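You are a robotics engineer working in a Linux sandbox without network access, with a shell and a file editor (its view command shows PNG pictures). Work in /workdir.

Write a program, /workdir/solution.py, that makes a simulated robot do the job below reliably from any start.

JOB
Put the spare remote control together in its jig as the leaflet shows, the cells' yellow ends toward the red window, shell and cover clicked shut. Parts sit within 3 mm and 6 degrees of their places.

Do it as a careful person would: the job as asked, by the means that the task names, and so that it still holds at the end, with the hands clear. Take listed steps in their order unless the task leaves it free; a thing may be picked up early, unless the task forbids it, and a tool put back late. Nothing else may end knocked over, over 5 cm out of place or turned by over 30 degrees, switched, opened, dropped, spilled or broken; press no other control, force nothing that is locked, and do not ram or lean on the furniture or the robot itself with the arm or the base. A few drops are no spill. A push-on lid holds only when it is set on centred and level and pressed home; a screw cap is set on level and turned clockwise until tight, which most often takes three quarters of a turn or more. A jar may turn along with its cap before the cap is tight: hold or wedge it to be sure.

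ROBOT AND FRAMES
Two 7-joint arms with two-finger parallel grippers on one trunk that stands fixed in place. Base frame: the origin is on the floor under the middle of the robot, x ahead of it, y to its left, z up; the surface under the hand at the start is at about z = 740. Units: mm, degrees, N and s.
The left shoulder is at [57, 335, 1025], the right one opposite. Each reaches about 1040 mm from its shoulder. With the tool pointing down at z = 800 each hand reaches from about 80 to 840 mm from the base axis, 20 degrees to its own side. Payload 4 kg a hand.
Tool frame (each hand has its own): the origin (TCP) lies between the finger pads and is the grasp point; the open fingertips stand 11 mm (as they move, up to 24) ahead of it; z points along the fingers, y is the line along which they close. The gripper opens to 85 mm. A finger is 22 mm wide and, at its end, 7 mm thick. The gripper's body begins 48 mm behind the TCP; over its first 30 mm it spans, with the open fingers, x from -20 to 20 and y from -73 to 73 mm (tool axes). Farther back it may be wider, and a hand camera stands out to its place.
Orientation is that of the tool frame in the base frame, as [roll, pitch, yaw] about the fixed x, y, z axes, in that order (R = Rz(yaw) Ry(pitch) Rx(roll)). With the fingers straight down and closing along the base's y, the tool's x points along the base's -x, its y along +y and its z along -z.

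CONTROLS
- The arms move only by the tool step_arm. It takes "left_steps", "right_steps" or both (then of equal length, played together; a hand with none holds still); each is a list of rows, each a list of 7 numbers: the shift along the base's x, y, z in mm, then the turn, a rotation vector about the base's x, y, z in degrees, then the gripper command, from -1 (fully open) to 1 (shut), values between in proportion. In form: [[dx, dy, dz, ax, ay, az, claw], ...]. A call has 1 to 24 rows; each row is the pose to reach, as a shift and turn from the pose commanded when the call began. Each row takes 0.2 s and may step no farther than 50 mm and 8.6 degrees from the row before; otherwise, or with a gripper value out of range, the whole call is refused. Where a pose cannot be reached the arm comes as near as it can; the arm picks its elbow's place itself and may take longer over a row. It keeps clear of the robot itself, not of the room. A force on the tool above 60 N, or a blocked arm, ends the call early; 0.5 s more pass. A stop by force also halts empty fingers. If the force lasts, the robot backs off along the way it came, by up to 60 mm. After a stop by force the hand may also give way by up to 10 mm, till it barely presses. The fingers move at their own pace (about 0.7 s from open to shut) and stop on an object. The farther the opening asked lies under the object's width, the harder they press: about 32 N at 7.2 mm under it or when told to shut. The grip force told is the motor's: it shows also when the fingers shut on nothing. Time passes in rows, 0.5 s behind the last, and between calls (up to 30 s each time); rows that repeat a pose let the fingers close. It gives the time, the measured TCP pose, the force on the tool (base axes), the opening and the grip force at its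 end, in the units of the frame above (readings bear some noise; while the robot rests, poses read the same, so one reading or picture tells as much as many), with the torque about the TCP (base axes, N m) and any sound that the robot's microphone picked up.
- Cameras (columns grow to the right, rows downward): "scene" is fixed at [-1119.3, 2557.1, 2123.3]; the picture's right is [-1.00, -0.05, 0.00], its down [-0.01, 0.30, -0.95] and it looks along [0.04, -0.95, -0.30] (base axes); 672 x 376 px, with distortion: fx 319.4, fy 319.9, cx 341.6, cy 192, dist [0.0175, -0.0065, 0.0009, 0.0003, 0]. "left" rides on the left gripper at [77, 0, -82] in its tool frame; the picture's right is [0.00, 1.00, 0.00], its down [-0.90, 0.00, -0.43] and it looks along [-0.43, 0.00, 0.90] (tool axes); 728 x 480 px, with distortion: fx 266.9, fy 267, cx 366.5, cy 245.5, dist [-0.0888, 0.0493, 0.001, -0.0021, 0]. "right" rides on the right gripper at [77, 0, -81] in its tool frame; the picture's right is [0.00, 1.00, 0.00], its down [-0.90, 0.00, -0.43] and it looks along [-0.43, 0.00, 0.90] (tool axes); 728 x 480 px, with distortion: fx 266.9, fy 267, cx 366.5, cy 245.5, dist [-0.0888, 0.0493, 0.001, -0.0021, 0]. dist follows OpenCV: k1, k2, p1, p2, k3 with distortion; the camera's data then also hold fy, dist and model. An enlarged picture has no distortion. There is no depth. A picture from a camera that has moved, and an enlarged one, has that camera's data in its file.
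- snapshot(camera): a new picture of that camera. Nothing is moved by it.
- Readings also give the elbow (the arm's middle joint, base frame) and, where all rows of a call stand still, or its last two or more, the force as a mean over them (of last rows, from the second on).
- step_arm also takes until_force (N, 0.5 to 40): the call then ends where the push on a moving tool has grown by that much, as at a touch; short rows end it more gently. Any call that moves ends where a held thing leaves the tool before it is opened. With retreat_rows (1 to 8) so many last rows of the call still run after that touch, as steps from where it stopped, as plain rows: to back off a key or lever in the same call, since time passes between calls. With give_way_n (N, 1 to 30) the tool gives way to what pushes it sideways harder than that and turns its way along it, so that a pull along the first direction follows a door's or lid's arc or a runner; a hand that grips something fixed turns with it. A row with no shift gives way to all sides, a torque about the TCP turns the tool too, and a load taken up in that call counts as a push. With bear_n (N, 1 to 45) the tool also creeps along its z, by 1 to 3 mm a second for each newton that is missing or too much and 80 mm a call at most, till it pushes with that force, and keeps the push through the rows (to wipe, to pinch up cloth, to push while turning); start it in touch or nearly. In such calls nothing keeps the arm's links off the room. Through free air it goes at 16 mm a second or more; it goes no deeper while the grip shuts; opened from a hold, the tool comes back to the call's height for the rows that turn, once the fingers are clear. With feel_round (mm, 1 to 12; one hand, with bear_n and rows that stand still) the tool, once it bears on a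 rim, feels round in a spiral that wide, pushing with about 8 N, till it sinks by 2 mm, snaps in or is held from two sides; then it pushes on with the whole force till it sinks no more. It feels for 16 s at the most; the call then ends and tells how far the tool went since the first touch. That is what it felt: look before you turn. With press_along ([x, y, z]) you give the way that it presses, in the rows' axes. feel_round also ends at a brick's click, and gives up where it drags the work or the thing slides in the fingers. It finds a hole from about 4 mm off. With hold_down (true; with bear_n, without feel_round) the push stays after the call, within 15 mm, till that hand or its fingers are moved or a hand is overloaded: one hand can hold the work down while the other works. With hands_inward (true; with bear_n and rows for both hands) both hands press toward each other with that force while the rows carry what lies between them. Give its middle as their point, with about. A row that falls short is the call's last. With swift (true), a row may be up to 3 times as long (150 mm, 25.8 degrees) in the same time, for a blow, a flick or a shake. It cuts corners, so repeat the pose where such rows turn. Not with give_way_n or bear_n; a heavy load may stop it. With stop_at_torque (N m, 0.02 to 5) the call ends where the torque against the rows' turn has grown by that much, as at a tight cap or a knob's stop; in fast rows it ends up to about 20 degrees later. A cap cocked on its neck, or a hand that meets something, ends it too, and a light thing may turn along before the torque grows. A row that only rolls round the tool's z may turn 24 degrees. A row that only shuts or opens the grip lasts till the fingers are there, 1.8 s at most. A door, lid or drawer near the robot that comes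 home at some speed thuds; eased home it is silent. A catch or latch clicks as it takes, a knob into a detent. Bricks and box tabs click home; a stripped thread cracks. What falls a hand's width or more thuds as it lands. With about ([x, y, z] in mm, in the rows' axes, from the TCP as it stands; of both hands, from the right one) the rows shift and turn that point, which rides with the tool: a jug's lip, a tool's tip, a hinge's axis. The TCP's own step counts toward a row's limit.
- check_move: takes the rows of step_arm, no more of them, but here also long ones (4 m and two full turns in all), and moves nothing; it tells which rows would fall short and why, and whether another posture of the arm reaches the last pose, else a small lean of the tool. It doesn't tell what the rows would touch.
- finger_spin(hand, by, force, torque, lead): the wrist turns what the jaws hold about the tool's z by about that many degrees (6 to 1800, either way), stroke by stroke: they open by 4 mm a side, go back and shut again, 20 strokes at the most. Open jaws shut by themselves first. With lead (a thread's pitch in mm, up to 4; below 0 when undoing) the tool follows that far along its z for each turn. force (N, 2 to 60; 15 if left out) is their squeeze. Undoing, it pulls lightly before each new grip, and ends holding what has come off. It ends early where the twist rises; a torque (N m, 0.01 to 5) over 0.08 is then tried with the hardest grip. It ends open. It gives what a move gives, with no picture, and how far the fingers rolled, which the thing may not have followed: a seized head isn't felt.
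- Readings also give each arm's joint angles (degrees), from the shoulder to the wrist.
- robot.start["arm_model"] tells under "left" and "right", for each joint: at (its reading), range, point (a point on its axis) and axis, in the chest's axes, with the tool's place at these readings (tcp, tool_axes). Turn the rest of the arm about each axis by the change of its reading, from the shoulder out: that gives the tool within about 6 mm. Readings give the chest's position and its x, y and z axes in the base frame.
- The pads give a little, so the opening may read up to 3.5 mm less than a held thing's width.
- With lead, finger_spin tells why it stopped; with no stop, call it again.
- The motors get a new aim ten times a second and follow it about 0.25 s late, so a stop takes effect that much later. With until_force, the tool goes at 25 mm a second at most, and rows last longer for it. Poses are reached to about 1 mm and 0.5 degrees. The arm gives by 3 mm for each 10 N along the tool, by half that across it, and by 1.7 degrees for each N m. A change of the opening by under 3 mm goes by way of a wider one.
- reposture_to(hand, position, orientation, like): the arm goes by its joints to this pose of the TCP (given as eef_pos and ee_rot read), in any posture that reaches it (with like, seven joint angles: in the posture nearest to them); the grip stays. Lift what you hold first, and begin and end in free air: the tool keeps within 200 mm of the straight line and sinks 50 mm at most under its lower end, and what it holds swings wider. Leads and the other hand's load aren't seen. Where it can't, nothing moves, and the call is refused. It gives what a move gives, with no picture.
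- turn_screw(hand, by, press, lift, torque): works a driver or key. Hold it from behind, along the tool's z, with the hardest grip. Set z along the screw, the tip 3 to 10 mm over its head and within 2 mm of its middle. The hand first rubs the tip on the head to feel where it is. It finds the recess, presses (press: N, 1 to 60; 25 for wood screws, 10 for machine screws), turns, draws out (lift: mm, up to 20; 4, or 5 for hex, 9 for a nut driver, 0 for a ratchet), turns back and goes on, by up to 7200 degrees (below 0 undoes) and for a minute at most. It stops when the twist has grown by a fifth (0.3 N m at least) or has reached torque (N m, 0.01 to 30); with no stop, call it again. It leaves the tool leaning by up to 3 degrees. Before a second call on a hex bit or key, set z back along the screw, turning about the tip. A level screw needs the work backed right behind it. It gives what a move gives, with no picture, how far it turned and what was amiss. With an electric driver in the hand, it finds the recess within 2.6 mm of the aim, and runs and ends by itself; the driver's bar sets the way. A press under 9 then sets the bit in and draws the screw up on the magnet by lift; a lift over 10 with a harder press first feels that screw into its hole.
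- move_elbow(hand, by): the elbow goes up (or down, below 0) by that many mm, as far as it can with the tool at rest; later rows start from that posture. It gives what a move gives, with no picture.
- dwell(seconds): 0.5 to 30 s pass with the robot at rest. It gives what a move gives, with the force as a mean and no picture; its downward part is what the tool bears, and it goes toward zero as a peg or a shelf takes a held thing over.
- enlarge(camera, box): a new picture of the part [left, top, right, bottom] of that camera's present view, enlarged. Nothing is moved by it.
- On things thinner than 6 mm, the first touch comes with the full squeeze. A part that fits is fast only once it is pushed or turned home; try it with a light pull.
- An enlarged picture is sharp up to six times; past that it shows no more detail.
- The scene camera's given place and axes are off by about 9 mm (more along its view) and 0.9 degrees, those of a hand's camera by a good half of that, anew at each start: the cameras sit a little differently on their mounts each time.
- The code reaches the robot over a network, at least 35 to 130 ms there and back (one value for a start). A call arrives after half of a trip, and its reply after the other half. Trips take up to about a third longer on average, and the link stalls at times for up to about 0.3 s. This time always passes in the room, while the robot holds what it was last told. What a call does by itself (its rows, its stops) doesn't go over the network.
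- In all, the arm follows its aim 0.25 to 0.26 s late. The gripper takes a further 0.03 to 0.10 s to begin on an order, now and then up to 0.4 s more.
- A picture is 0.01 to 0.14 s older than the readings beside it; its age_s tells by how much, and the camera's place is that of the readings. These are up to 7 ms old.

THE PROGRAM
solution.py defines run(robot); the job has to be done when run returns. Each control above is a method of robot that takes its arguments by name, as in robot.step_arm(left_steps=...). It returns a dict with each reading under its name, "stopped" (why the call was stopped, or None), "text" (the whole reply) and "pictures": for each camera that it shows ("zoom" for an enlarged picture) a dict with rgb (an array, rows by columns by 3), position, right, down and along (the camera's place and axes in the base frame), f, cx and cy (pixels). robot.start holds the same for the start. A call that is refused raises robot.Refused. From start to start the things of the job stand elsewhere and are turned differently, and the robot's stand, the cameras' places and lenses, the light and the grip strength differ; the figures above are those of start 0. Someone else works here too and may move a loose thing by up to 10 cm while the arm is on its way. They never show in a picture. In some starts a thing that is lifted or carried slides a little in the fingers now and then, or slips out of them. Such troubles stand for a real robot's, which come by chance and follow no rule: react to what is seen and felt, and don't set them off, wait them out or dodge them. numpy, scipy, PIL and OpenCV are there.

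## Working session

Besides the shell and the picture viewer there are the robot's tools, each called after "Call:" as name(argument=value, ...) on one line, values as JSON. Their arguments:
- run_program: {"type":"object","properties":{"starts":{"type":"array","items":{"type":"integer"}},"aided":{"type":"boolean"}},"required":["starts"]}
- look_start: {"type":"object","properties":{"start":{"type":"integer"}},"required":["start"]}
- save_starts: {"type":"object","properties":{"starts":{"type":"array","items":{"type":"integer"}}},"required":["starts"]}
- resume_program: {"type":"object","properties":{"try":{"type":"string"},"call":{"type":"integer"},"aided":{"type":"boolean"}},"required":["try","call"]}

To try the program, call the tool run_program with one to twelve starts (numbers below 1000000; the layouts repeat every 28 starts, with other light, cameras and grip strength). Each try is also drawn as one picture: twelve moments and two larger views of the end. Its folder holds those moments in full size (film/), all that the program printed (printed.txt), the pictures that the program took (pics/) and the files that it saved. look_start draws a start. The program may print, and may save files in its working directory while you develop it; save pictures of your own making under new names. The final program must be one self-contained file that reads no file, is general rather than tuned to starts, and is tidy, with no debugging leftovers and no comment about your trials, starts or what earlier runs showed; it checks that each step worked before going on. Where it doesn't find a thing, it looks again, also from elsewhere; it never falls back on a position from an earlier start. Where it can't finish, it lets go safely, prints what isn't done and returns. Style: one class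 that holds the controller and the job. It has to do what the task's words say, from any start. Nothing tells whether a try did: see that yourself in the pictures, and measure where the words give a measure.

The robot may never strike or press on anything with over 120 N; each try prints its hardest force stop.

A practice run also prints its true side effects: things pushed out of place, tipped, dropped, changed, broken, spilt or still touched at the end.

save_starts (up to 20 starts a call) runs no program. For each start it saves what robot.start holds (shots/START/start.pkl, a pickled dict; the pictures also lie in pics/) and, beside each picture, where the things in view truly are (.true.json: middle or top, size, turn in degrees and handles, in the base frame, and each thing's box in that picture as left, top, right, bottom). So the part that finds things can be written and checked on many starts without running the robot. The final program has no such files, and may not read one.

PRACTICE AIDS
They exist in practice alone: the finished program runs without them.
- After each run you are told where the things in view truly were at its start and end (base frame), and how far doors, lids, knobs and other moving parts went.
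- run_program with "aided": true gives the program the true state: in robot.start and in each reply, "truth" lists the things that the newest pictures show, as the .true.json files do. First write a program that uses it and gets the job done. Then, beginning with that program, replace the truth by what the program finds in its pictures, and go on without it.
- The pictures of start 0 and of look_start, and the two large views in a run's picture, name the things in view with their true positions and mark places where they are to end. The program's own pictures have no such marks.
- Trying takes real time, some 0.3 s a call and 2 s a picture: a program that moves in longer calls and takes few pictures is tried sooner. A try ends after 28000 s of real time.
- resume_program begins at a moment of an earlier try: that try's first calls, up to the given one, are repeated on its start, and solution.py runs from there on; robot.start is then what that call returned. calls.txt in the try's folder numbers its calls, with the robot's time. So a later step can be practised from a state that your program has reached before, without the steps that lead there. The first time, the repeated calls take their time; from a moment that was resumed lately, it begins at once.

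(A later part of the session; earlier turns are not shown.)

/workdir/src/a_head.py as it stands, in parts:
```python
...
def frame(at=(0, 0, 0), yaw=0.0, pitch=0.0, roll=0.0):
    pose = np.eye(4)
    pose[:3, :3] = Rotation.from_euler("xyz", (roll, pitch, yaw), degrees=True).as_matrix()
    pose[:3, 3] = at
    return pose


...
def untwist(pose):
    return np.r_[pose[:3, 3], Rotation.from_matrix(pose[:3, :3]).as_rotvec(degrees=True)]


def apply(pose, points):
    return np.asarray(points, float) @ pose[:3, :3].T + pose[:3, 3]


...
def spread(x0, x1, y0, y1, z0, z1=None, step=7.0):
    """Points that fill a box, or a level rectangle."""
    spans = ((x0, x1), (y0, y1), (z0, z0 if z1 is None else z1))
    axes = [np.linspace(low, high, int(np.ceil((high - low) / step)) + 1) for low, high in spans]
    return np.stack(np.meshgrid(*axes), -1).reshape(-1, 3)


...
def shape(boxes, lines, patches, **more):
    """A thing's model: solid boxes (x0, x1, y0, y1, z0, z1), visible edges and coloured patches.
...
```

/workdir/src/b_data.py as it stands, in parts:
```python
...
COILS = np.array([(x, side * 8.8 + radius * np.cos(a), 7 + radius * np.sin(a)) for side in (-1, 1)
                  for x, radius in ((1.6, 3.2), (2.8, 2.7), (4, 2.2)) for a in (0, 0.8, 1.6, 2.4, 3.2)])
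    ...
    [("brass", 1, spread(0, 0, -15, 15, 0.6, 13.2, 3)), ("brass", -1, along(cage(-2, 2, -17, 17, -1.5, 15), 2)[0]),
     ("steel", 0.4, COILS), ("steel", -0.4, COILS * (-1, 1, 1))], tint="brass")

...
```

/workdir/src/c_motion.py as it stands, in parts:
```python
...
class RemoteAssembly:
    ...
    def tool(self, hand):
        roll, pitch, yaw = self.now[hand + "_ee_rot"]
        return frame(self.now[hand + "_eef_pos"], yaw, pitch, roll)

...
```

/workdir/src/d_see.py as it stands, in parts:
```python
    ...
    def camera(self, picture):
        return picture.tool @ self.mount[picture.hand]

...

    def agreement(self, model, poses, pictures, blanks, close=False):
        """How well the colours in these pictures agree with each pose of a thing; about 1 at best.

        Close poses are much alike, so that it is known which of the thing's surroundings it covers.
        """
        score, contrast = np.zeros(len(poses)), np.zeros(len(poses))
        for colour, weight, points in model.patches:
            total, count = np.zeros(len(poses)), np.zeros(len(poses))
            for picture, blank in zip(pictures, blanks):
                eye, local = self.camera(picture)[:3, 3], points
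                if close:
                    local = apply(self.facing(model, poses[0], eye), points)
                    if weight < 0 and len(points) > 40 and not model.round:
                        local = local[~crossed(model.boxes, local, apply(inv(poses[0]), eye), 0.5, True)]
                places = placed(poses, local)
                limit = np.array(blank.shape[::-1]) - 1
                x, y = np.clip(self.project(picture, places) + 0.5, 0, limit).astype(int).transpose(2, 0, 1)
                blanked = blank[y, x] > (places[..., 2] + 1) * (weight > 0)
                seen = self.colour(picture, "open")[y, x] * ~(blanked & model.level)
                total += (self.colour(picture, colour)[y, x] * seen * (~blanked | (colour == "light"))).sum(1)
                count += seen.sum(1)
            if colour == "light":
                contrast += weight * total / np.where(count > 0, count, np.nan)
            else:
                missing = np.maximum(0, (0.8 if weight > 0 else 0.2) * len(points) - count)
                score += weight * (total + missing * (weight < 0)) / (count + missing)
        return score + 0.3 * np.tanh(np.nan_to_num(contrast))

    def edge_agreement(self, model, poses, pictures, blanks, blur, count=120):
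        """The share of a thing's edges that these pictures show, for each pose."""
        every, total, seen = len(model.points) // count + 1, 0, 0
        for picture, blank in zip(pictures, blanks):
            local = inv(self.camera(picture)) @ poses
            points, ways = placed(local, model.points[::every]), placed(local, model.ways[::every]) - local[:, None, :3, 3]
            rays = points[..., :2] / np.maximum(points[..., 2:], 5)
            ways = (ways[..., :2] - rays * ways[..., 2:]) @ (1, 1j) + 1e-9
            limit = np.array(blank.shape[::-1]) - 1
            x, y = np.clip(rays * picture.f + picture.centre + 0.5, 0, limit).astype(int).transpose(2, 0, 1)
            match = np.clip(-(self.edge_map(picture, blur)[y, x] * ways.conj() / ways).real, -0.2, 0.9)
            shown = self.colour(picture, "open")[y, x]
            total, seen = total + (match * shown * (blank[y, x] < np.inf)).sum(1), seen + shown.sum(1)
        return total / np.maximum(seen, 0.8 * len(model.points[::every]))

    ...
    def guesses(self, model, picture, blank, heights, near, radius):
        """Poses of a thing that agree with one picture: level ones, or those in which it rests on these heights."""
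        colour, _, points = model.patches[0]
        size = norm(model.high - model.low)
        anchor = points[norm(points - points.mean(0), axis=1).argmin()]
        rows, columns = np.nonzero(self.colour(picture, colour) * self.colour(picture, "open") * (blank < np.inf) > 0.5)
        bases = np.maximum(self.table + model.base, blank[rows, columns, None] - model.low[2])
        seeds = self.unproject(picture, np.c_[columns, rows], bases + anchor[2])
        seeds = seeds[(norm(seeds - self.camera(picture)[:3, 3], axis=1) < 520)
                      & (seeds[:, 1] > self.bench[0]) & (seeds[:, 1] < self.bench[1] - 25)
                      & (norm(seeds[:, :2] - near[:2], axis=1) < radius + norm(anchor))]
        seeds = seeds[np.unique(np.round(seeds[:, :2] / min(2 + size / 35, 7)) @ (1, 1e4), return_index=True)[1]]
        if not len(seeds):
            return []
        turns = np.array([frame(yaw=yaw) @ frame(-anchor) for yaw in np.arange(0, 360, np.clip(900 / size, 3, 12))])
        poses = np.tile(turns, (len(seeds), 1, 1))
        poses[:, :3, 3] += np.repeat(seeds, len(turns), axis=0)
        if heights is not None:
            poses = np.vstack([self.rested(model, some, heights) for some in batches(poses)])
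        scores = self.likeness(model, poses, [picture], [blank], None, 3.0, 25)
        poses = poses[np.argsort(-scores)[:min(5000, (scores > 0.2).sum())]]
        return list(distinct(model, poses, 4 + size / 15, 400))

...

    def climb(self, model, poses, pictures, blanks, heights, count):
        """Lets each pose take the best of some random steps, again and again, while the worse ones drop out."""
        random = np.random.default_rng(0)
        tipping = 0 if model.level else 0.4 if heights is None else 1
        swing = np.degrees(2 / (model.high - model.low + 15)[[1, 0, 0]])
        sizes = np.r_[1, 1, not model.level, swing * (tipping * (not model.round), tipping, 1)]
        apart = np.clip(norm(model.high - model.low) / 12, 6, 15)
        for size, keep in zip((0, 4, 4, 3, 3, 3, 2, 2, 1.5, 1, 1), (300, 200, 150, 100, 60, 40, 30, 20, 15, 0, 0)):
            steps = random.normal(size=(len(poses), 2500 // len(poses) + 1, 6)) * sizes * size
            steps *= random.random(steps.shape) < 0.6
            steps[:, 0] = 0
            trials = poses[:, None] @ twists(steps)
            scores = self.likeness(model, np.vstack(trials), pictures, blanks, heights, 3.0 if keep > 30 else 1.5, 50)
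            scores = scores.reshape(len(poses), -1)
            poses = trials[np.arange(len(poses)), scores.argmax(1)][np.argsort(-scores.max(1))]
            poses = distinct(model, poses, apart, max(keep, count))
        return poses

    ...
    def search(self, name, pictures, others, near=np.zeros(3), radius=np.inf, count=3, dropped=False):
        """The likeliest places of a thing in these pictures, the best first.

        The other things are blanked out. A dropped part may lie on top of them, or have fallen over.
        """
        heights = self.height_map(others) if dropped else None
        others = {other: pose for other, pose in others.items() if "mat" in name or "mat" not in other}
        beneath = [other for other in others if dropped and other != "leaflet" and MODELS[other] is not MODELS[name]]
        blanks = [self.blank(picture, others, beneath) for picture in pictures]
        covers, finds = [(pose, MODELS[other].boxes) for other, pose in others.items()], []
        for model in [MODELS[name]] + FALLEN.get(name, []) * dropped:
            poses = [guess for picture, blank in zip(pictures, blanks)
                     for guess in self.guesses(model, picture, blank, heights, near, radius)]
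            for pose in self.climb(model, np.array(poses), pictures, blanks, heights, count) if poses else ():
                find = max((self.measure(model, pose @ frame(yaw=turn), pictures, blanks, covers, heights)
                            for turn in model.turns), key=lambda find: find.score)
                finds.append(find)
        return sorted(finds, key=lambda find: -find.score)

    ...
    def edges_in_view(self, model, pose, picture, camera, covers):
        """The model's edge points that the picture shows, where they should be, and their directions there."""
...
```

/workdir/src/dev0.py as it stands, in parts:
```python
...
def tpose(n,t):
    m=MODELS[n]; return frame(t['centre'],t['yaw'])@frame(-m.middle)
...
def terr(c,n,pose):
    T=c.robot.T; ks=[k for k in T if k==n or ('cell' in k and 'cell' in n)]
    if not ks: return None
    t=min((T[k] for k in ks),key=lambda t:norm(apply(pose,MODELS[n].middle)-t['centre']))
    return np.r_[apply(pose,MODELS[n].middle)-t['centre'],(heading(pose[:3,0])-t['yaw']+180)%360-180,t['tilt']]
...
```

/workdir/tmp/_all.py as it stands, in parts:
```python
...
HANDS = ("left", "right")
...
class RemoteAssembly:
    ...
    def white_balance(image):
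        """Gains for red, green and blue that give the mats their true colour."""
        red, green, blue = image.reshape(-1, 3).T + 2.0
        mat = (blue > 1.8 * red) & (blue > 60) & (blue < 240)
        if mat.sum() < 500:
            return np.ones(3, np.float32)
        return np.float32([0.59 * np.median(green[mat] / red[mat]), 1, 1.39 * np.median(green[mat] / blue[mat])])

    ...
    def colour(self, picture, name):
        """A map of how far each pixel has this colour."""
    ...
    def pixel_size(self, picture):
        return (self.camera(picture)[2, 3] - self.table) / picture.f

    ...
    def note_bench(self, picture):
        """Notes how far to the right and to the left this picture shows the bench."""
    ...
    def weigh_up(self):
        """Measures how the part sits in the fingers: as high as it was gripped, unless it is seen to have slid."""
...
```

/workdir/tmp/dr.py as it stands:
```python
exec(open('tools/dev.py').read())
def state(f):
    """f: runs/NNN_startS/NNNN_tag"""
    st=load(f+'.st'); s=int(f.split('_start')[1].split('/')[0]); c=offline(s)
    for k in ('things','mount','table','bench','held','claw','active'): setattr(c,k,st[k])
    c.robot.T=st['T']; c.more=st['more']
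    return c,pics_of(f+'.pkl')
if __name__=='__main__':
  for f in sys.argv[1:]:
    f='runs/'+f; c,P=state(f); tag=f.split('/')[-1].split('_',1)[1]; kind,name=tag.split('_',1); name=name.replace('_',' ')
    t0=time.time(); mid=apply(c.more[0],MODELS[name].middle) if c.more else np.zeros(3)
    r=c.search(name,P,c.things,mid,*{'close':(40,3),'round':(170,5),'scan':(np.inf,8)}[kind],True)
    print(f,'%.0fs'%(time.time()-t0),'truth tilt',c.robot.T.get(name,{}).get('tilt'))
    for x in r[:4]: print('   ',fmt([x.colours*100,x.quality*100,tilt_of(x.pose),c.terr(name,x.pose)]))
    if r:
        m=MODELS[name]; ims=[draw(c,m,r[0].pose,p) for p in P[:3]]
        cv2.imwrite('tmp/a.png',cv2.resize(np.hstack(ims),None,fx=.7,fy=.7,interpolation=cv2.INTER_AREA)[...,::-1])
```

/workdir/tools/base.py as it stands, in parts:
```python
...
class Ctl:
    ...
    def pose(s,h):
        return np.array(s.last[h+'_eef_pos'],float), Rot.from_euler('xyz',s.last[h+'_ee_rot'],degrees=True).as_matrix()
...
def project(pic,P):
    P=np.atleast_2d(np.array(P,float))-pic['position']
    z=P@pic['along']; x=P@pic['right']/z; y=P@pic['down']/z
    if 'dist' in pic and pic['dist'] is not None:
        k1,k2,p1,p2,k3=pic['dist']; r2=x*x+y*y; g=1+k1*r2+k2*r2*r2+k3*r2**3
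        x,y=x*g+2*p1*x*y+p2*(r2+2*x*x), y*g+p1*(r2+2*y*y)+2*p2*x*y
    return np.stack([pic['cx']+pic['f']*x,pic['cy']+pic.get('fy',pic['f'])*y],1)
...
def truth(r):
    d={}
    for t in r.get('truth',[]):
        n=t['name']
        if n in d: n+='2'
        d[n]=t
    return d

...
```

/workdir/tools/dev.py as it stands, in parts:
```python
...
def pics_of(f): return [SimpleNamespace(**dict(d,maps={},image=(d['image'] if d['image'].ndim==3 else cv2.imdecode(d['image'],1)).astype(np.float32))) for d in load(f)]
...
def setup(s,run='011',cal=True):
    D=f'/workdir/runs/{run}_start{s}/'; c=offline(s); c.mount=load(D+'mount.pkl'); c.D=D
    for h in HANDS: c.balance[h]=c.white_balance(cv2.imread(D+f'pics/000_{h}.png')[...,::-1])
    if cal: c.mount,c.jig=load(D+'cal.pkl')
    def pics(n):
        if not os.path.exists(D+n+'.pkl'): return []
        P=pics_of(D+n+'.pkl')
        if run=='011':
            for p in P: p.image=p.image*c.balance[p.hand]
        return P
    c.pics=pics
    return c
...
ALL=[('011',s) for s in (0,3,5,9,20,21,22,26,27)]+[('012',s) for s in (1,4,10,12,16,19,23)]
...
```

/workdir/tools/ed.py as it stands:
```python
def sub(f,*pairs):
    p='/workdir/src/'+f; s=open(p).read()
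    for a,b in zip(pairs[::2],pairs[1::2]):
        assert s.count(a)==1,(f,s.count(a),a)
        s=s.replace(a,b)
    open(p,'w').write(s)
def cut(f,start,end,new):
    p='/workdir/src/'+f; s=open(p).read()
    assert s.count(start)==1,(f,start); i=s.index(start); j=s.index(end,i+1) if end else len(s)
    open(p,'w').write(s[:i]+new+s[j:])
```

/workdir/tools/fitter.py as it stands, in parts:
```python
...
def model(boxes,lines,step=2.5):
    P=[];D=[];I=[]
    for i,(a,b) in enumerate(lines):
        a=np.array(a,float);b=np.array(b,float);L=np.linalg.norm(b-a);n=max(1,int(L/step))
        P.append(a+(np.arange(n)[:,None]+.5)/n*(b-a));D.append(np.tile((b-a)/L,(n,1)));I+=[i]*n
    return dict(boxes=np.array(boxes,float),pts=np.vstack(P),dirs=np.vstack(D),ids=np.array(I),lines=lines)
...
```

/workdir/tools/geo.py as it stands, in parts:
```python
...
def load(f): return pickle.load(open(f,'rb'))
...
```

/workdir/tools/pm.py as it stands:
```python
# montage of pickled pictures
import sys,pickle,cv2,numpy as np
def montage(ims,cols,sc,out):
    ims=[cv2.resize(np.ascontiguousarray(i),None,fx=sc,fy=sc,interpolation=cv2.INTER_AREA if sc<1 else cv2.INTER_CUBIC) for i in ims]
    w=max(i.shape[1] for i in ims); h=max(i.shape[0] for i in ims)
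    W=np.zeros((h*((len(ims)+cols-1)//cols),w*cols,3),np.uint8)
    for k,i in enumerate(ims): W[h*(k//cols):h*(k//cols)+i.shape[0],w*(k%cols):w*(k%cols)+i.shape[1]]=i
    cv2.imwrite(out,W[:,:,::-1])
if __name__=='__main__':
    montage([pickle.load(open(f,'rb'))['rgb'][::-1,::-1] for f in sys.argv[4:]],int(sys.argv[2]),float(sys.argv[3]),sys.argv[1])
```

```bash
cd /workdir; export OMP_NUM_THREADS=1; cat > tmp/b2.py <<'EOF'
exec(open('tmp/dr.py').read().split("if __name__")[0])
rows=[]
for r in sys.argv[1:]:
    D='runs/'+r; c,P=state(glob.glob(D+'/*_survey.st')[0][:-3]); st=load(sorted(glob.glob(D+'/*_close_*.st'))[0]); c.mount=st['mount']
    T=dict(st['T']); T.update(c.robot.T); t=T['spring']; row=[]
    for p in P:
        u=c.project(p,np.array(t['centre'],float)); h=int(24/c.pixel_size(p))
        if (u<0).any() or (u>p.image.shape[1::-1]).any(): continue
        M=np.float32([[125/(2*h),0,62-u[0]*125/(2*h)],[0,125/(2*h),62-u[1]*125/(2*h)]])
        w=lambda im:cv2.warpAffine(im,M,(125,125))
        im=(255*np.clip(p.image/np.percentile(p.image,99.5),0,1)**.6).astype(np.uint8)
        row+=[w(im)]+[w(np.dstack([np.uint8(255*c.colour(p,n)*c.colour(p,'open'))]*3)) for n in ['brass','steel']]
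    print(r,t,P[0].image.shape,c.pixel_size(P[0]))
    r=np.hstack(row)[:,:1500]; rows.append(np.pad(r,((0,0),(0,1500-r.shape[1]),(0,0))))
cv2.imwrite('tmp/a.png',np.vstack(rows)[...,::-1])
EOF
python3 tmp/b2.py 020_start31 025_start35 025_start38 025_start41 025_start42 025_start40 025_start36 020_start28
```

```text
020_start31 {'name': 'spring contact', 'centre': [539.0, -183.0, 747.0], 'size': [5.0, 31.0, 14.0], 'yaw': -21.0, 'tilt': 0, 'foot_top_z': [740.0, 753.0]} (479, 728, 3) 0.967417691940672
025_start35 {'name': 'spring contact', 'centre': [517.0, -136.0, 747.0], 'size': [5.0, 31.0, 14.0], 'yaw': -29.0, 'tilt': 0, 'foot_top_z': [740.0, 753.0]} (479, 728, 3) 0.920112156233913
025_start38 {'name': 'spring contact', 'centre': [800.0, -21.0, 747.0], 'size': [5.0, 31.0, 14.0], 'yaw': 46.0, 'tilt': 0, 'foot_top_z': [740.0, 753.0]} (479, 728, 3) 0.9628413377078534
025_start41 {'name': 'spring contact', 'centre': [476.0, -52.0, 747.0], 'size': [5.0, 31.0, 14.0], 'yaw': 23.0, 'tilt': 0, 'foot_top_z': [740.0, 753.0]} (479, 728, 3) 0.942303955575648
025_start42 {'name': 'spring contact', 'centre': [762.0, -96.0, 747.0], 'size': [5.0, 31.0, 14.0], 'yaw': 146.0, 'tilt': 0, 'foot_top_z': [740.0, 753.0]} (479, 728, 3) 0.9473196935168012
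025_start40 {'name': 'spring contact', 'centre': [636.0, -87.0, 752.0], 'size': [5.0, 31.0, 14.0], 'yaw': -175.0, 'tilt': 0, 'foot_top_z': [745.0, 758.0]} (479, 728, 3) 0.9400778688032665
025_start36 {'name': 'spring contact', 'centre': [752.0, -324.0, 752.0], 'size': [5.0, 31.0, 14.0], 'yaw': 52.0, 'tilt': 0, 'foot_top_z': [745.0, 758.0]} (479, 728, 3) 0.9324768856076744
020_start28 {'name': 'spring contact', 'centre': [680.0, -146.0, 752.0], 'size': [5.0, 31.0, 14.0], 'yaw': -37.0, 'tilt': 0, 'foot_top_z': [745.0, 758.0]} (479, 728, 3) 0.9489450903133373
```

View /workdir/tmp/a.png

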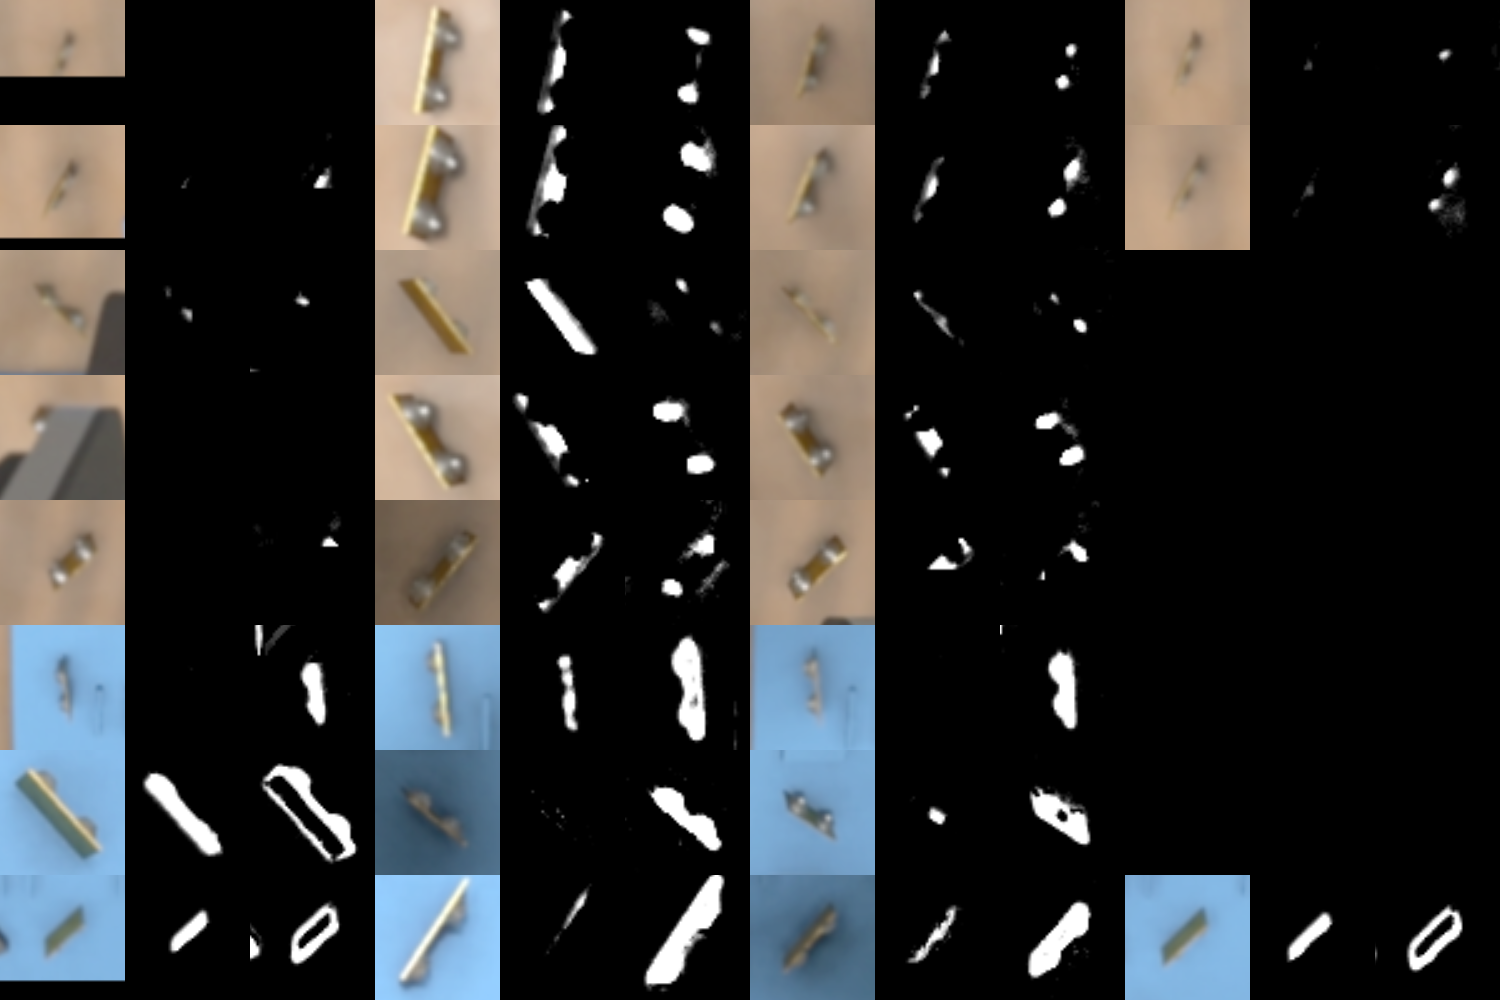

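```bash
cd /workdir; export OMP_NUM_THREADS=1; cat > tmp/e.py <<'EOF'
exec(open('tools/ed.py').read())
sub('d_see.py','''                seen = self.colour(picture, "open")[y, x] * ~(blanked & model.level)
''','''                seen = self.colour(picture, "open")[y, x] * ~(blanked & model.level) * self.trust(picture, poses)
''','''            shown = self.colour(picture, "open")[y, x]
''','''            shown = self.colour(picture, "open")[y, x] * self.trust(picture, poses)
''','''    def agreement(self''','''    def trust(self, picture, poses):
        """How much a picture counts for each pose: less, if it was taken from afar."""
        return np.minimum(1, 420 / norm(poses[:, :3, 3] - self.camera(picture)[:3, 3], axis=1, keepdims=True)) ** 5

    def agreement(self''')
sub('b_data.py','''     ("steel", 0.4, COILS), ("steel", -0.4, COILS * (-1, 1, 1))], tint''','''     ("brass", -0.8, np.vstack([spread(0, 0, y, y + 12, 3, 11, 4) for y in (-33, 21)])),
     ("steel", 0.5, COILS), ("steel", -0.4, COILS * (-1, 1, 1))], tint''')
EOF
python3 tmp/e.py; cat > tmp/sv3.py <<'EOF'
exec(open('tmp/dr.py').read().split("if __name__")[0])
from multiprocessing import Pool
cv2.setNumThreads(1)
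def one(f):
    t0=time.time(); D=f.rsplit('/',1)[0]
    if f.endswith('/survey'):
        run,s=D[5:].split('_start'); c=setup(int(s),run); P=c.pics('survey'); T=load(D+'/truth.pkl'); c.things=load(D+'/found.pkl')
        for p in P: c.note_bench(p)
    else:
        c,P=state(f); st=load(sorted(glob.glob(D+'/*_close_*.st'))[0]); c.mount=st['mount']; c.things=st['things']; T=dict(st['T']); T.update(c.robot.T)
        c.things['front shell']=tpose('front shell',T['front shell'])
    c.robot.T=T
    c.things={n:p for n,p in c.things.items() if n!='spring' and 'mat' not in n}
    r=c.search('spring',P,c.things,count=8)
    return D[5:]+' '+' '.join(f'{x.score:.2f}({x.colours:.2f}):{norm(c.terr("spring",x.pose)[:2]):.0f}' for x in r[:6])+' %.0fs'%(time.time()-t0)
if __name__=='__main__':
    with Pool(2) as p:
        for o in p.imap(one,[f[:-3] for g in ('020','025') for f in sorted(glob.glob(f'runs/{g}_*/*_survey.st'))]+[f'runs/{r}_start{s}/survey' for r,s in ALL]): print(o,flush=True)
EOF
time python3 tmp/sv3.py
```

```text
020_start28 0.69(0.73):2 0.59(0.52):3 0.17(-0.00):420 0.11(0.12):384 0.07(0.03):414 0.07(0.06):413 5s
020_start30 0.72(0.71):2 0.68(0.64):3 0.46(-0.05):389 0.46(-0.06):401 0.46(0.00):389 0.46(-0.05):403 5s
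020_start31 0.54(0.52):1 0.40(0.33):1 0.25(0.05):313 0.07(0.04):243 0.06(0.03):247 0.05(-0.00):237 5s
020_start32 0.54(0.58):4 0.52(0.54):5 0.39(0.52):217 0.25(0.14):200 0.24(0.12):214 0.23(0.13):209 5s
020_start33 0.70(0.75):2 0.65(0.62):3 0.29(0.03):288 0.28(0.10):292 0.25(-0.01):296 0.20(-0.03):284 5s
020_start34 0.82(0.90):1 0.65(0.59):3 0.33(0.29):12 0.32(0.11):7 0.05(0.01):186 0.04(0.01):186 5s
025_start35 0.55(0.54):2 0.51(0.50):3 0.21(0.07):565 0.17(-0.01):556 0.04(-0.01):547 5s
025_start36 0.47(0.61):1 0.23(0.21):2 4s
025_start37 0.52(0.59):2 0.44(0.21):6 0.36(0.16):5 0.26(0.06):428 0.20(0.08):427 0.07(-0.03):281 5s
025_start38 0.70(0.65):1 0.68(0.65):1 0.32(0.11):516 0.31(0.14):518 0.09(0.04):455 0.05(0.07):133 5s
025_start39 0.65(0.61):1 0.62(0.57):0 0.25(0.03):300 0.25(-0.03):296 0.17(0.06):297 0.17(0.04):283 5s
025_start40 0.44(0.57):5 0.39(0.51):4 0.37(0.26):363 0.34(0.41):4 0.31(0.04):357 0.26(0.08):355 5s
025_start41 0.63(0.51):638 0.62(0.33):657 0.57(0.22):658 0.56(0.46):637 0.55(0.42):635 0.53(0.29):637 5s
025_start42 0.58(0.53):719 0.58(0.51):765 0.52(0.39):719 0.51(0.34):729 0.50(0.38):719 0.49(0.49):725 5s[ WARN:0@35.529] global loadsave.cpp:275 findDecoder imread_('/workdir/runs/011_start0/pics/000_left.png'): can't open/read file: check file path/integrity
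[ WARN:0@35.538] global loadsave.cpp:275 findDecoder imread_('/workdir/runs/011_start3/pics/000_left.png'): can't open/read file: check file path/integrity
[ WARN:0@35.545] global loadsave.cpp:275 findDecoder imread_('/workdir/runs/011_start5/pics/000_left.png'): can't open/read file: check file path/integrity
[ WARN:0@35.553] global loadsave.cpp:275 findDecoder imread_('/workdir/runs/011_start9/pics/000_left.png'): can't open/read file: check file path/integrity
[ WARN:0@35.562] global loadsave.cpp:275 findDecoder imread_('/workdir/runs/011_start20/pics/000_left.png'): can't open/read file: check file path/integrity
[ WARN:0@35.572] global loadsave.cpp:275 findDecoder imread_('/workdir/runs/011_start21/pics/000_left.png'): can't open/read file: check file path/integrity
[ WARN:0@35.582] global loadsave.cpp:275 findDecoder imread_('/workdir/runs/011_start22/pics/000_left.png'): can't open/read file: check file path/integrity
[ WARN:0@35.589] global loadsave.cpp:275 findDecoder imread_('/workdir/runs/011_start26/pics/000_left.png'): can't open/read file: check file path/integrity
[ WARN:0@35.597] global loadsave.cpp:275 findDecoder imread_('/workdir/runs/011_start27/pics/000_left.png'): can't open/read file: check file path/integrity
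[ WARN:0@35.604] global loadsave.cpp:275 findDecoder imread_('/workdir/runs/012_start1/pics/000_left.png'): can't open/read file: check file path/integrity
[ WARN:0@35.610] global loadsave.cpp:275 findDecoder imread_('/workdir/runs/012_start4/pics/000_left.png'): can't open/read file: check file path/integrity
[ WARN:0@35.617] global loadsave.cpp:275 findDecoder imread_('/workdir/runs/012_start10/pics/000_left.png'): can't open/read file: check file path/integrity
[ WARN:0@35.624] global loadsave.cpp:275 findDecoder imread_('/workdir/runs/012_start12/pics/000_left.png'): can't open/read file: check file path/integrity
[ WARN:0@35.632] global loadsave.cpp:275 findDecoder imread_('/workdir/runs/012_start16/pics/000_left.png'): can't open/read file: check file path/integrity
[ WARN:0@35.638] global loadsave.cpp:275 findDecoder imread_('/workdir/runs/012_start19/pics/000_left.png'): can't open/read file: check file path/integrity
[ WARN:0@35.645] global loadsave.cpp:275 findDecoder imread_('/workdir/runs/012_start23/pics/000_left.png'): can't open/read file: check file path/integrity
multiprocessing.pool.RemoteTraceback: 
"""
Traceback (most recent call last):
  File "/workdir/tmp/sv3.py", line 7, in one
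    run,s=D[5:].split('_start'); c=setup(int(s),run); P=c.pics('survey'); T=load(D+'/truth.pkl'); c.things=load(D+'/found.pkl')
                                   ~~~~~^^^^^^^^^^^^
  File "<string>", line 30, in setup
TypeError: 'NoneType' object is not subscriptable
"""

The above exception was the direct cause of the following exception:

Traceback (most recent call last):
  File "/workdir/tmp/sv3.py", line 18, in <module>
    for o in p.imap(one,[f[:-3] for g in ('020','025') for f in sorted(glob.glob(f'runs/{g}_*/*_survey.st'))]+[f'runs/{r}_start{s}/survey' for r,s in ALL]): print(o,flush=True)
             ~~~~~~^^^^^^^^^^^^^^^^^^^^^^^^^^^^^^^^^^^^^^^^^^^^^^^^^^^^^^^^^^^^^^^^^^^^^^^^^^^^^^^^^^^^^^^^^^^^^^^^^^^^^^^^^^^^^^^^^^^^^^^^^^^^^^^^^^^^^^^^
TypeError: 'NoneType' object is not subscriptable

real	0m36.305s
user	1m10.042s
sys	0m1.021s
```

```bash
cd /workdir; export OMP_NUM_THREADS=1; python3 - <<'EOF'
s=open('tools/dev.py').read()
s=s.replace("    for h in HANDS: c.balance[h]=c.white_balance(cv2.imread(D+f'pics/000_{h}.png')[...,::-1])\n","    for h in HANDS: c.balance[h]=c.white_balance(np.vstack([p.image.reshape(-1,3) for p in pics_of(D+'survey.pkl') if p.hand==h]))\n")
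open('tools/dev.py','w').write(s)
EOF
cat > tmp/d.py <<'EOF'
exec(open('tmp/dr.py').read().split("if __name__")[0])
ims=[]
for r in ('025_start41','025_start42'):
    c,P=state(glob.glob(f'runs/{r}/*_survey.st')[0][:-3]); print(c.bench)
    p=P[0]; ims.append(np.hstack([(255*np.clip(p.image/np.percentile(p.image,99.5),0,1)**.6).astype(np.uint8),np.uint8(255*np.dstack([c.colour(p,'brass'),c.colour(p,'steel'),c.colour(p,'steel')]))]))
cv2.imwrite('tmp/a.png',np.vstack(ims)[...,::-1])
EOF
python3 tmp/d.py; sed -i "s/\[f\[:-3\] for g in ('020','025') for f in sorted(glob.glob(f'runs\/{g}_\*\/\*_survey.st'))\]+\[f'runs/[f[:-3] for g in sys.argv[1:] for f in sorted(glob.glob(f'runs\/{g}_*\/*_survey.st'))]+[f'runs/" tmp/sv3.py; time python3 tmp/sv3.py
```

```text
(np.float64(-673.9), np.float64(615.5))
(np.float64(-680.7), np.float64(613.9))
011_start0 0.79(0.82):1 0.71(0.65):2 0.32(0.26):414 0.20(0.03):216 0.19(-0.04):421 0.18(-0.03):217 6s
011_start3 0.49(0.40):2 0.44(0.43):1 0.42(0.06):325 0.32(0.09):319 0.29(0.03):317 0.19(0.10):298 6s
011_start5 0.52(0.51):2 0.50(0.52):2 0.38(0.31):2 0.30(0.24):11 0.26(0.23):293 0.07(0.03):249 7s
011_start9 0.41(0.12):1 0.38(0.16):3 0.36(0.08):3 0.22(0.16):408 0.22(0.00):427 0.12(0.01):275 6s
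011_start20 0.79(0.82):2 0.77(0.84):2 0.27(0.09):333 0.22(0.08):336 0.17(0.11):381 0.16(0.01):347 6s
011_start21 0.33(0.41):2 0.12(0.13):5 0.10(0.10):18 0.09(0.08):5 0.09(0.08):15 -0.00(-0.00):280 6s
011_start22 0.58(0.66):3 0.46(0.44):4 0.42(0.45):5 0.29(0.40):370 0.28(0.24):11 0.21(0.18):8 6s
011_start26 0.61(0.62):1 0.59(0.57):2 0.58(0.58):2 0.33(0.21):263 0.12(0.02):431 0.12(0.02):437 6s
011_start27 0.76(0.73):1 0.48(0.29):4 0.29(0.24):2 0.24(0.01):537 0.14(0.02):538 5s
012_start1 0.68(0.73):0 0.61(0.64):0 0.27(-0.01):367 0.24(-0.01):359 0.04(0.02):332 0.02(-0.00):331 6s
012_start4 0.68(0.77):3 0.65(0.69):6 0.36(0.17):255 0.29(0.09):246 0.25(0.14):226 0.24(0.16):218 6s
012_start10 0.67(0.69):1 0.34(0.43):6 0.32(0.09):509 0.31(0.11):512 0.26(0.22):4 0.13(-0.07):449 6s
012_start12 0.41(0.51):3 0.35(0.18):356 0.32(0.18):362 0.29(0.19):353 0.22(0.31):5 0.22(0.20):357 6s
012_start16 0.77(0.82):2 0.59(0.51):2 0.40(0.35):3 0.36(0.28):11 0.07(0.02):144 0.06(0.06):129 6s
012_start19 0.62(0.56):3 0.47(0.26):4 0.26(0.00):555 0.23(-0.00):553 0.22(0.18):437 0.18(-0.06):544 6s
012_start23 0.76(0.75):2 0.75(0.74):2 0.12(0.08):21 0.06(-0.08):26 5s
real	0m48.934s
user	1m32.365s
sys	0m0.822s
```

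View /workdir/tmp/a.png

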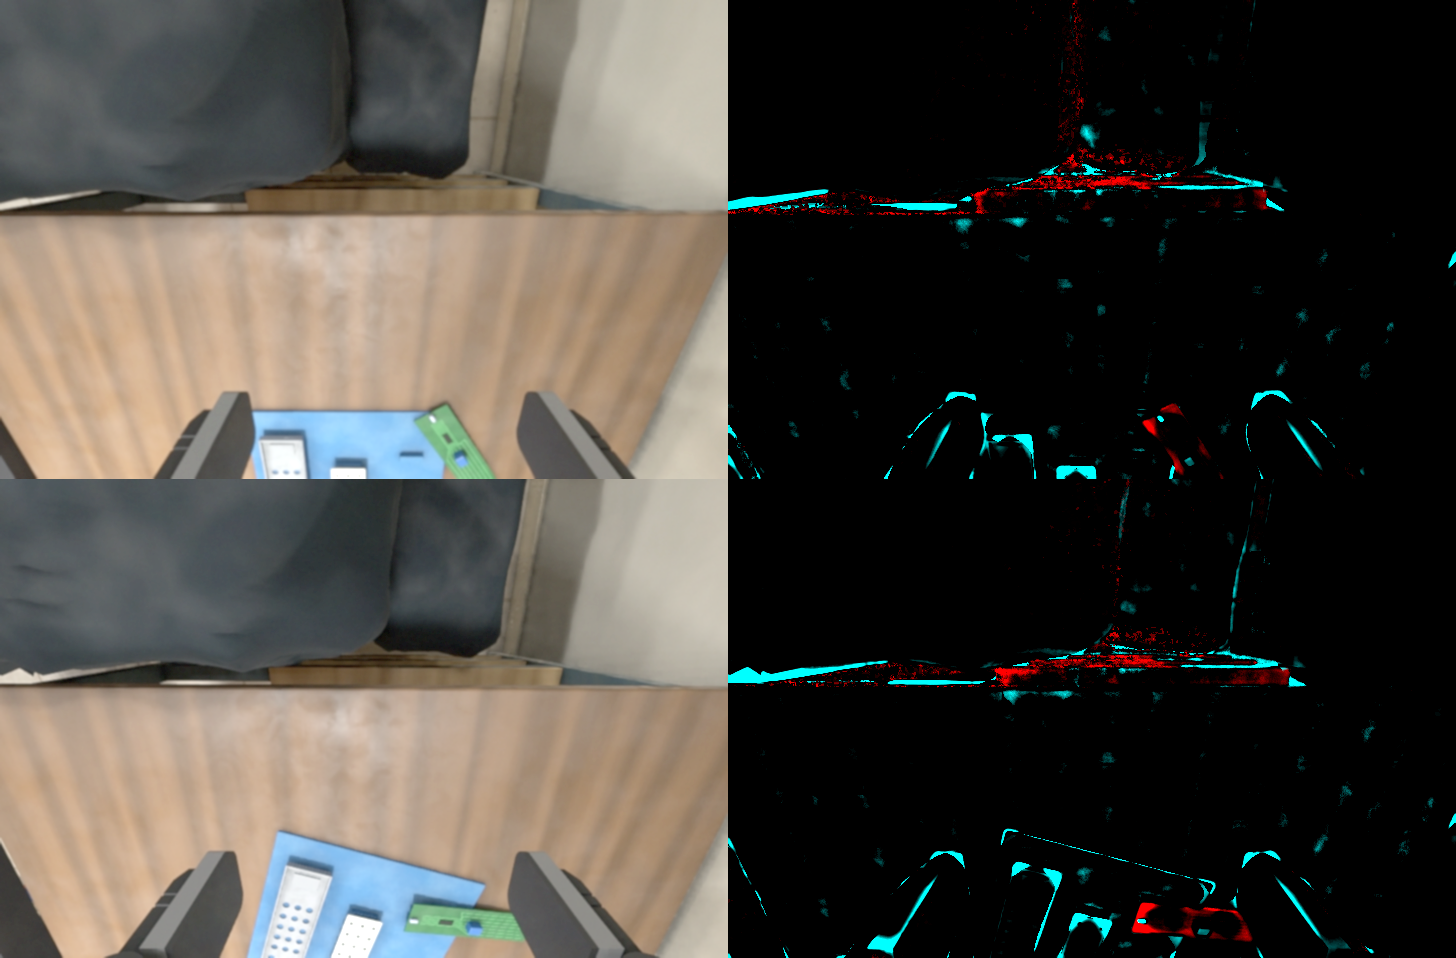

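```bash
cd /workdir; export OMP_NUM_THREADS=1; cat > tmp/d.py <<'EOF'
exec(open('tmp/dr.py').read().split("if __name__")[0])
for f in sorted(glob.glob('runs/02[05]*/*_survey.st')):
    st=load(f); T=st['T']; j=T['jig']['centre']
    ys={n:t['centre'][1] for n,t in T.items()}
    print(f[5:17],np.round(np.array(st['bench'])-j[1]),j, 'max y',max(ys.values())-j[1],'min',min(ys.values())-j[1], [ (n,t['centre'],t['size']) for n,t in T.items() if n not in MODELS and 'mat' not in n])
EOF
python3 tmp/d.py
```

```text
020_start28/ [-633.  630.] [680.0, 100.0, 755.0] max y 302.0 min -433.0 []
020_start30/ [-636.  641.] [630.0, 0.0, 755.0] max y 315.0 min -488.0 []
020_start31/ [-625.  633.] [680.0, 50.0, 755.0] max y 406.0 min -389.0 []
020_start32/ [-630.  585.] [730.0, 150.0, 755.0] max y 323.0 min -428.0 []
020_start33/ [-630.  645.] [680.0, 0.0, 755.0] max y 298.0 min -369.0 []
020_start34/ [-628.  640.] [630.0, 0.0, 755.0] max y 326.0 min -516.0 []
025_start35/ [-640.  642.] [630.0, 0.0, 755.0] max y 320.0 min -384.0 []
025_start36/ [-637.  655.] [630.0, -50.0, 755.0] max y 278.0 min -423.0 []
025_start37/ [-639.  645.] [580.0, 0.0, 755.0] max y 262.0 min -400.0 []
025_start38/ [-635.  630.] [680.0, 100.0, 755.0] max y 293.0 min -542.0 []
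025_start39/ [-629.  629.] [680.0, 50.0, 755.0] max y 319.0 min -429.0 []
025_start40/ [-622.  627.] [680.0, 100.0, 755.0] max y 348.0 min -411.0 []
025_start41/ [-624.  666.] [580.0, -50.0, 755.0] max y 332.0 min -312.0 []
025_start42/ [-631.  664.] [630.0, -50.0, 755.0] max y 352.0 min -550.0 []
```

```bash
cd /workdir; export OMP_NUM_THREADS=1; cat > tmp/e.py <<'EOF'
exec(open('tools/ed.py').read())
sub('d_see.py','self.bench[1] - 25','self.bench[1] - 80',
'def climb(self, model, poses, pictures, blanks, heights, count):','def climb(self, model, poses, pictures, blanks, heights, count, radius):',
'''        apart = np.clip(norm(model.high - model.low) / 12, 6, 15)
''','''        apart = np.clip(max(norm(model.high - model.low) / 12, radius / 8), 6, 22)
''','pictures, blanks, heights, count) if poses','pictures, blanks, heights, count, radius) if poses else ():\nXX','\nXX else ():','')
EOF
python3 tmp/e.py; grep -n "self.climb" -A2 src/d_see.py; cat > tmp/h.py <<'EOF'
exec(open('tmp/dr.py').read().split("if __name__")[0])
name=sys.argv[1]; m=MODELS[name]; ims=[]
for f in sorted(glob.glob(f'runs/{sys.argv[2]}_*/*_held_{name.replace(" ","_")}.pkl')):
    c,P=state(f[:-4]); p=P[0]; h=c.held
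    if name=='spring' and f<'runs/028':
        h.gripped=h.gripped@frame((-2.1,0,0)); h.pose=h.pose@frame((-2.1,0,0))
    h.pose=h.gripped
    c.tool=lambda hand:p.tool; c.shoot=lambda *a:p; c.keep=lambda *a:0; N=[]; c.note=lambda *a:N.append(a); c.gap=lambda hand:p.gap
    c.weigh_up(); a=N[0]
    print(f[5:-4],fmt(a[2]),'%.2f'%a[3],fmt(a[4]),'%.2f'%a[5],'->',fmt(untwist(inv(h.gripped)@h.pose)),'T',fmt(c.terr(name,p.tool@h.gripped)))
    u=c.project(p,apply(p.tool@h.pose,m.middle)); S=250; k=S/(1.5*norm(m.high-m.low)*p.f/120)
    M=np.float32([[k,0,S/2-u[0]*k],[0,k,S/2-u[1]*k]])
    im=cv2.warpAffine((255*np.clip(p.image/np.percentile(p.image,99.5),0,1)**.6).astype(np.uint8),M,(S,S))
    for q in c.edges_in_view(m,p.tool@h.pose,p,c.camera(p),())[1]:
        q=M@np.r_[q,1]; cv2.circle(im,(int(q[0]*16),int(q[1]*16)),16,(255,0,255),-1,cv2.LINE_AA,4)
    ims.append(im)
ims=ims[:24]; ims+=[0*ims[0]]*(-len(ims)%6)
cv2.imwrite('tmp/a.png',np.vstack([np.hstack(ims[i:i+6]) for i in range(0,len(ims),6)])[...,::-1])
EOF
python3 tmp/h.py spring '02?'
```

```text
290:            for pose in self.climb(model, np.array(poses), pictures, blanks, heights, count, radius) if poses else ():
291-                find = max((self.measure(model, pose @ frame(yaw=turn), pictures, blanks, covers, heights)
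292-                            for turn in model.turns), key=lambda find: find.score)Traceback (most recent call last):
  File "/workdir/tmp/h.py", line 9, in <module>
    c.weigh_up(); a=N[0]
    ~~~~~~~~~~^^
  File "/workdir/tmp/_all.py", line 1217, in weigh_up
    doubt = np.r_[1.5 - closing - 1.3 * held.upward * (1 - closing), 0.5 + 2 * closing]
                                        ^^^^^^^^^^^
AttributeError: 'types.SimpleNamespace' object has no attribute 'upward'
```

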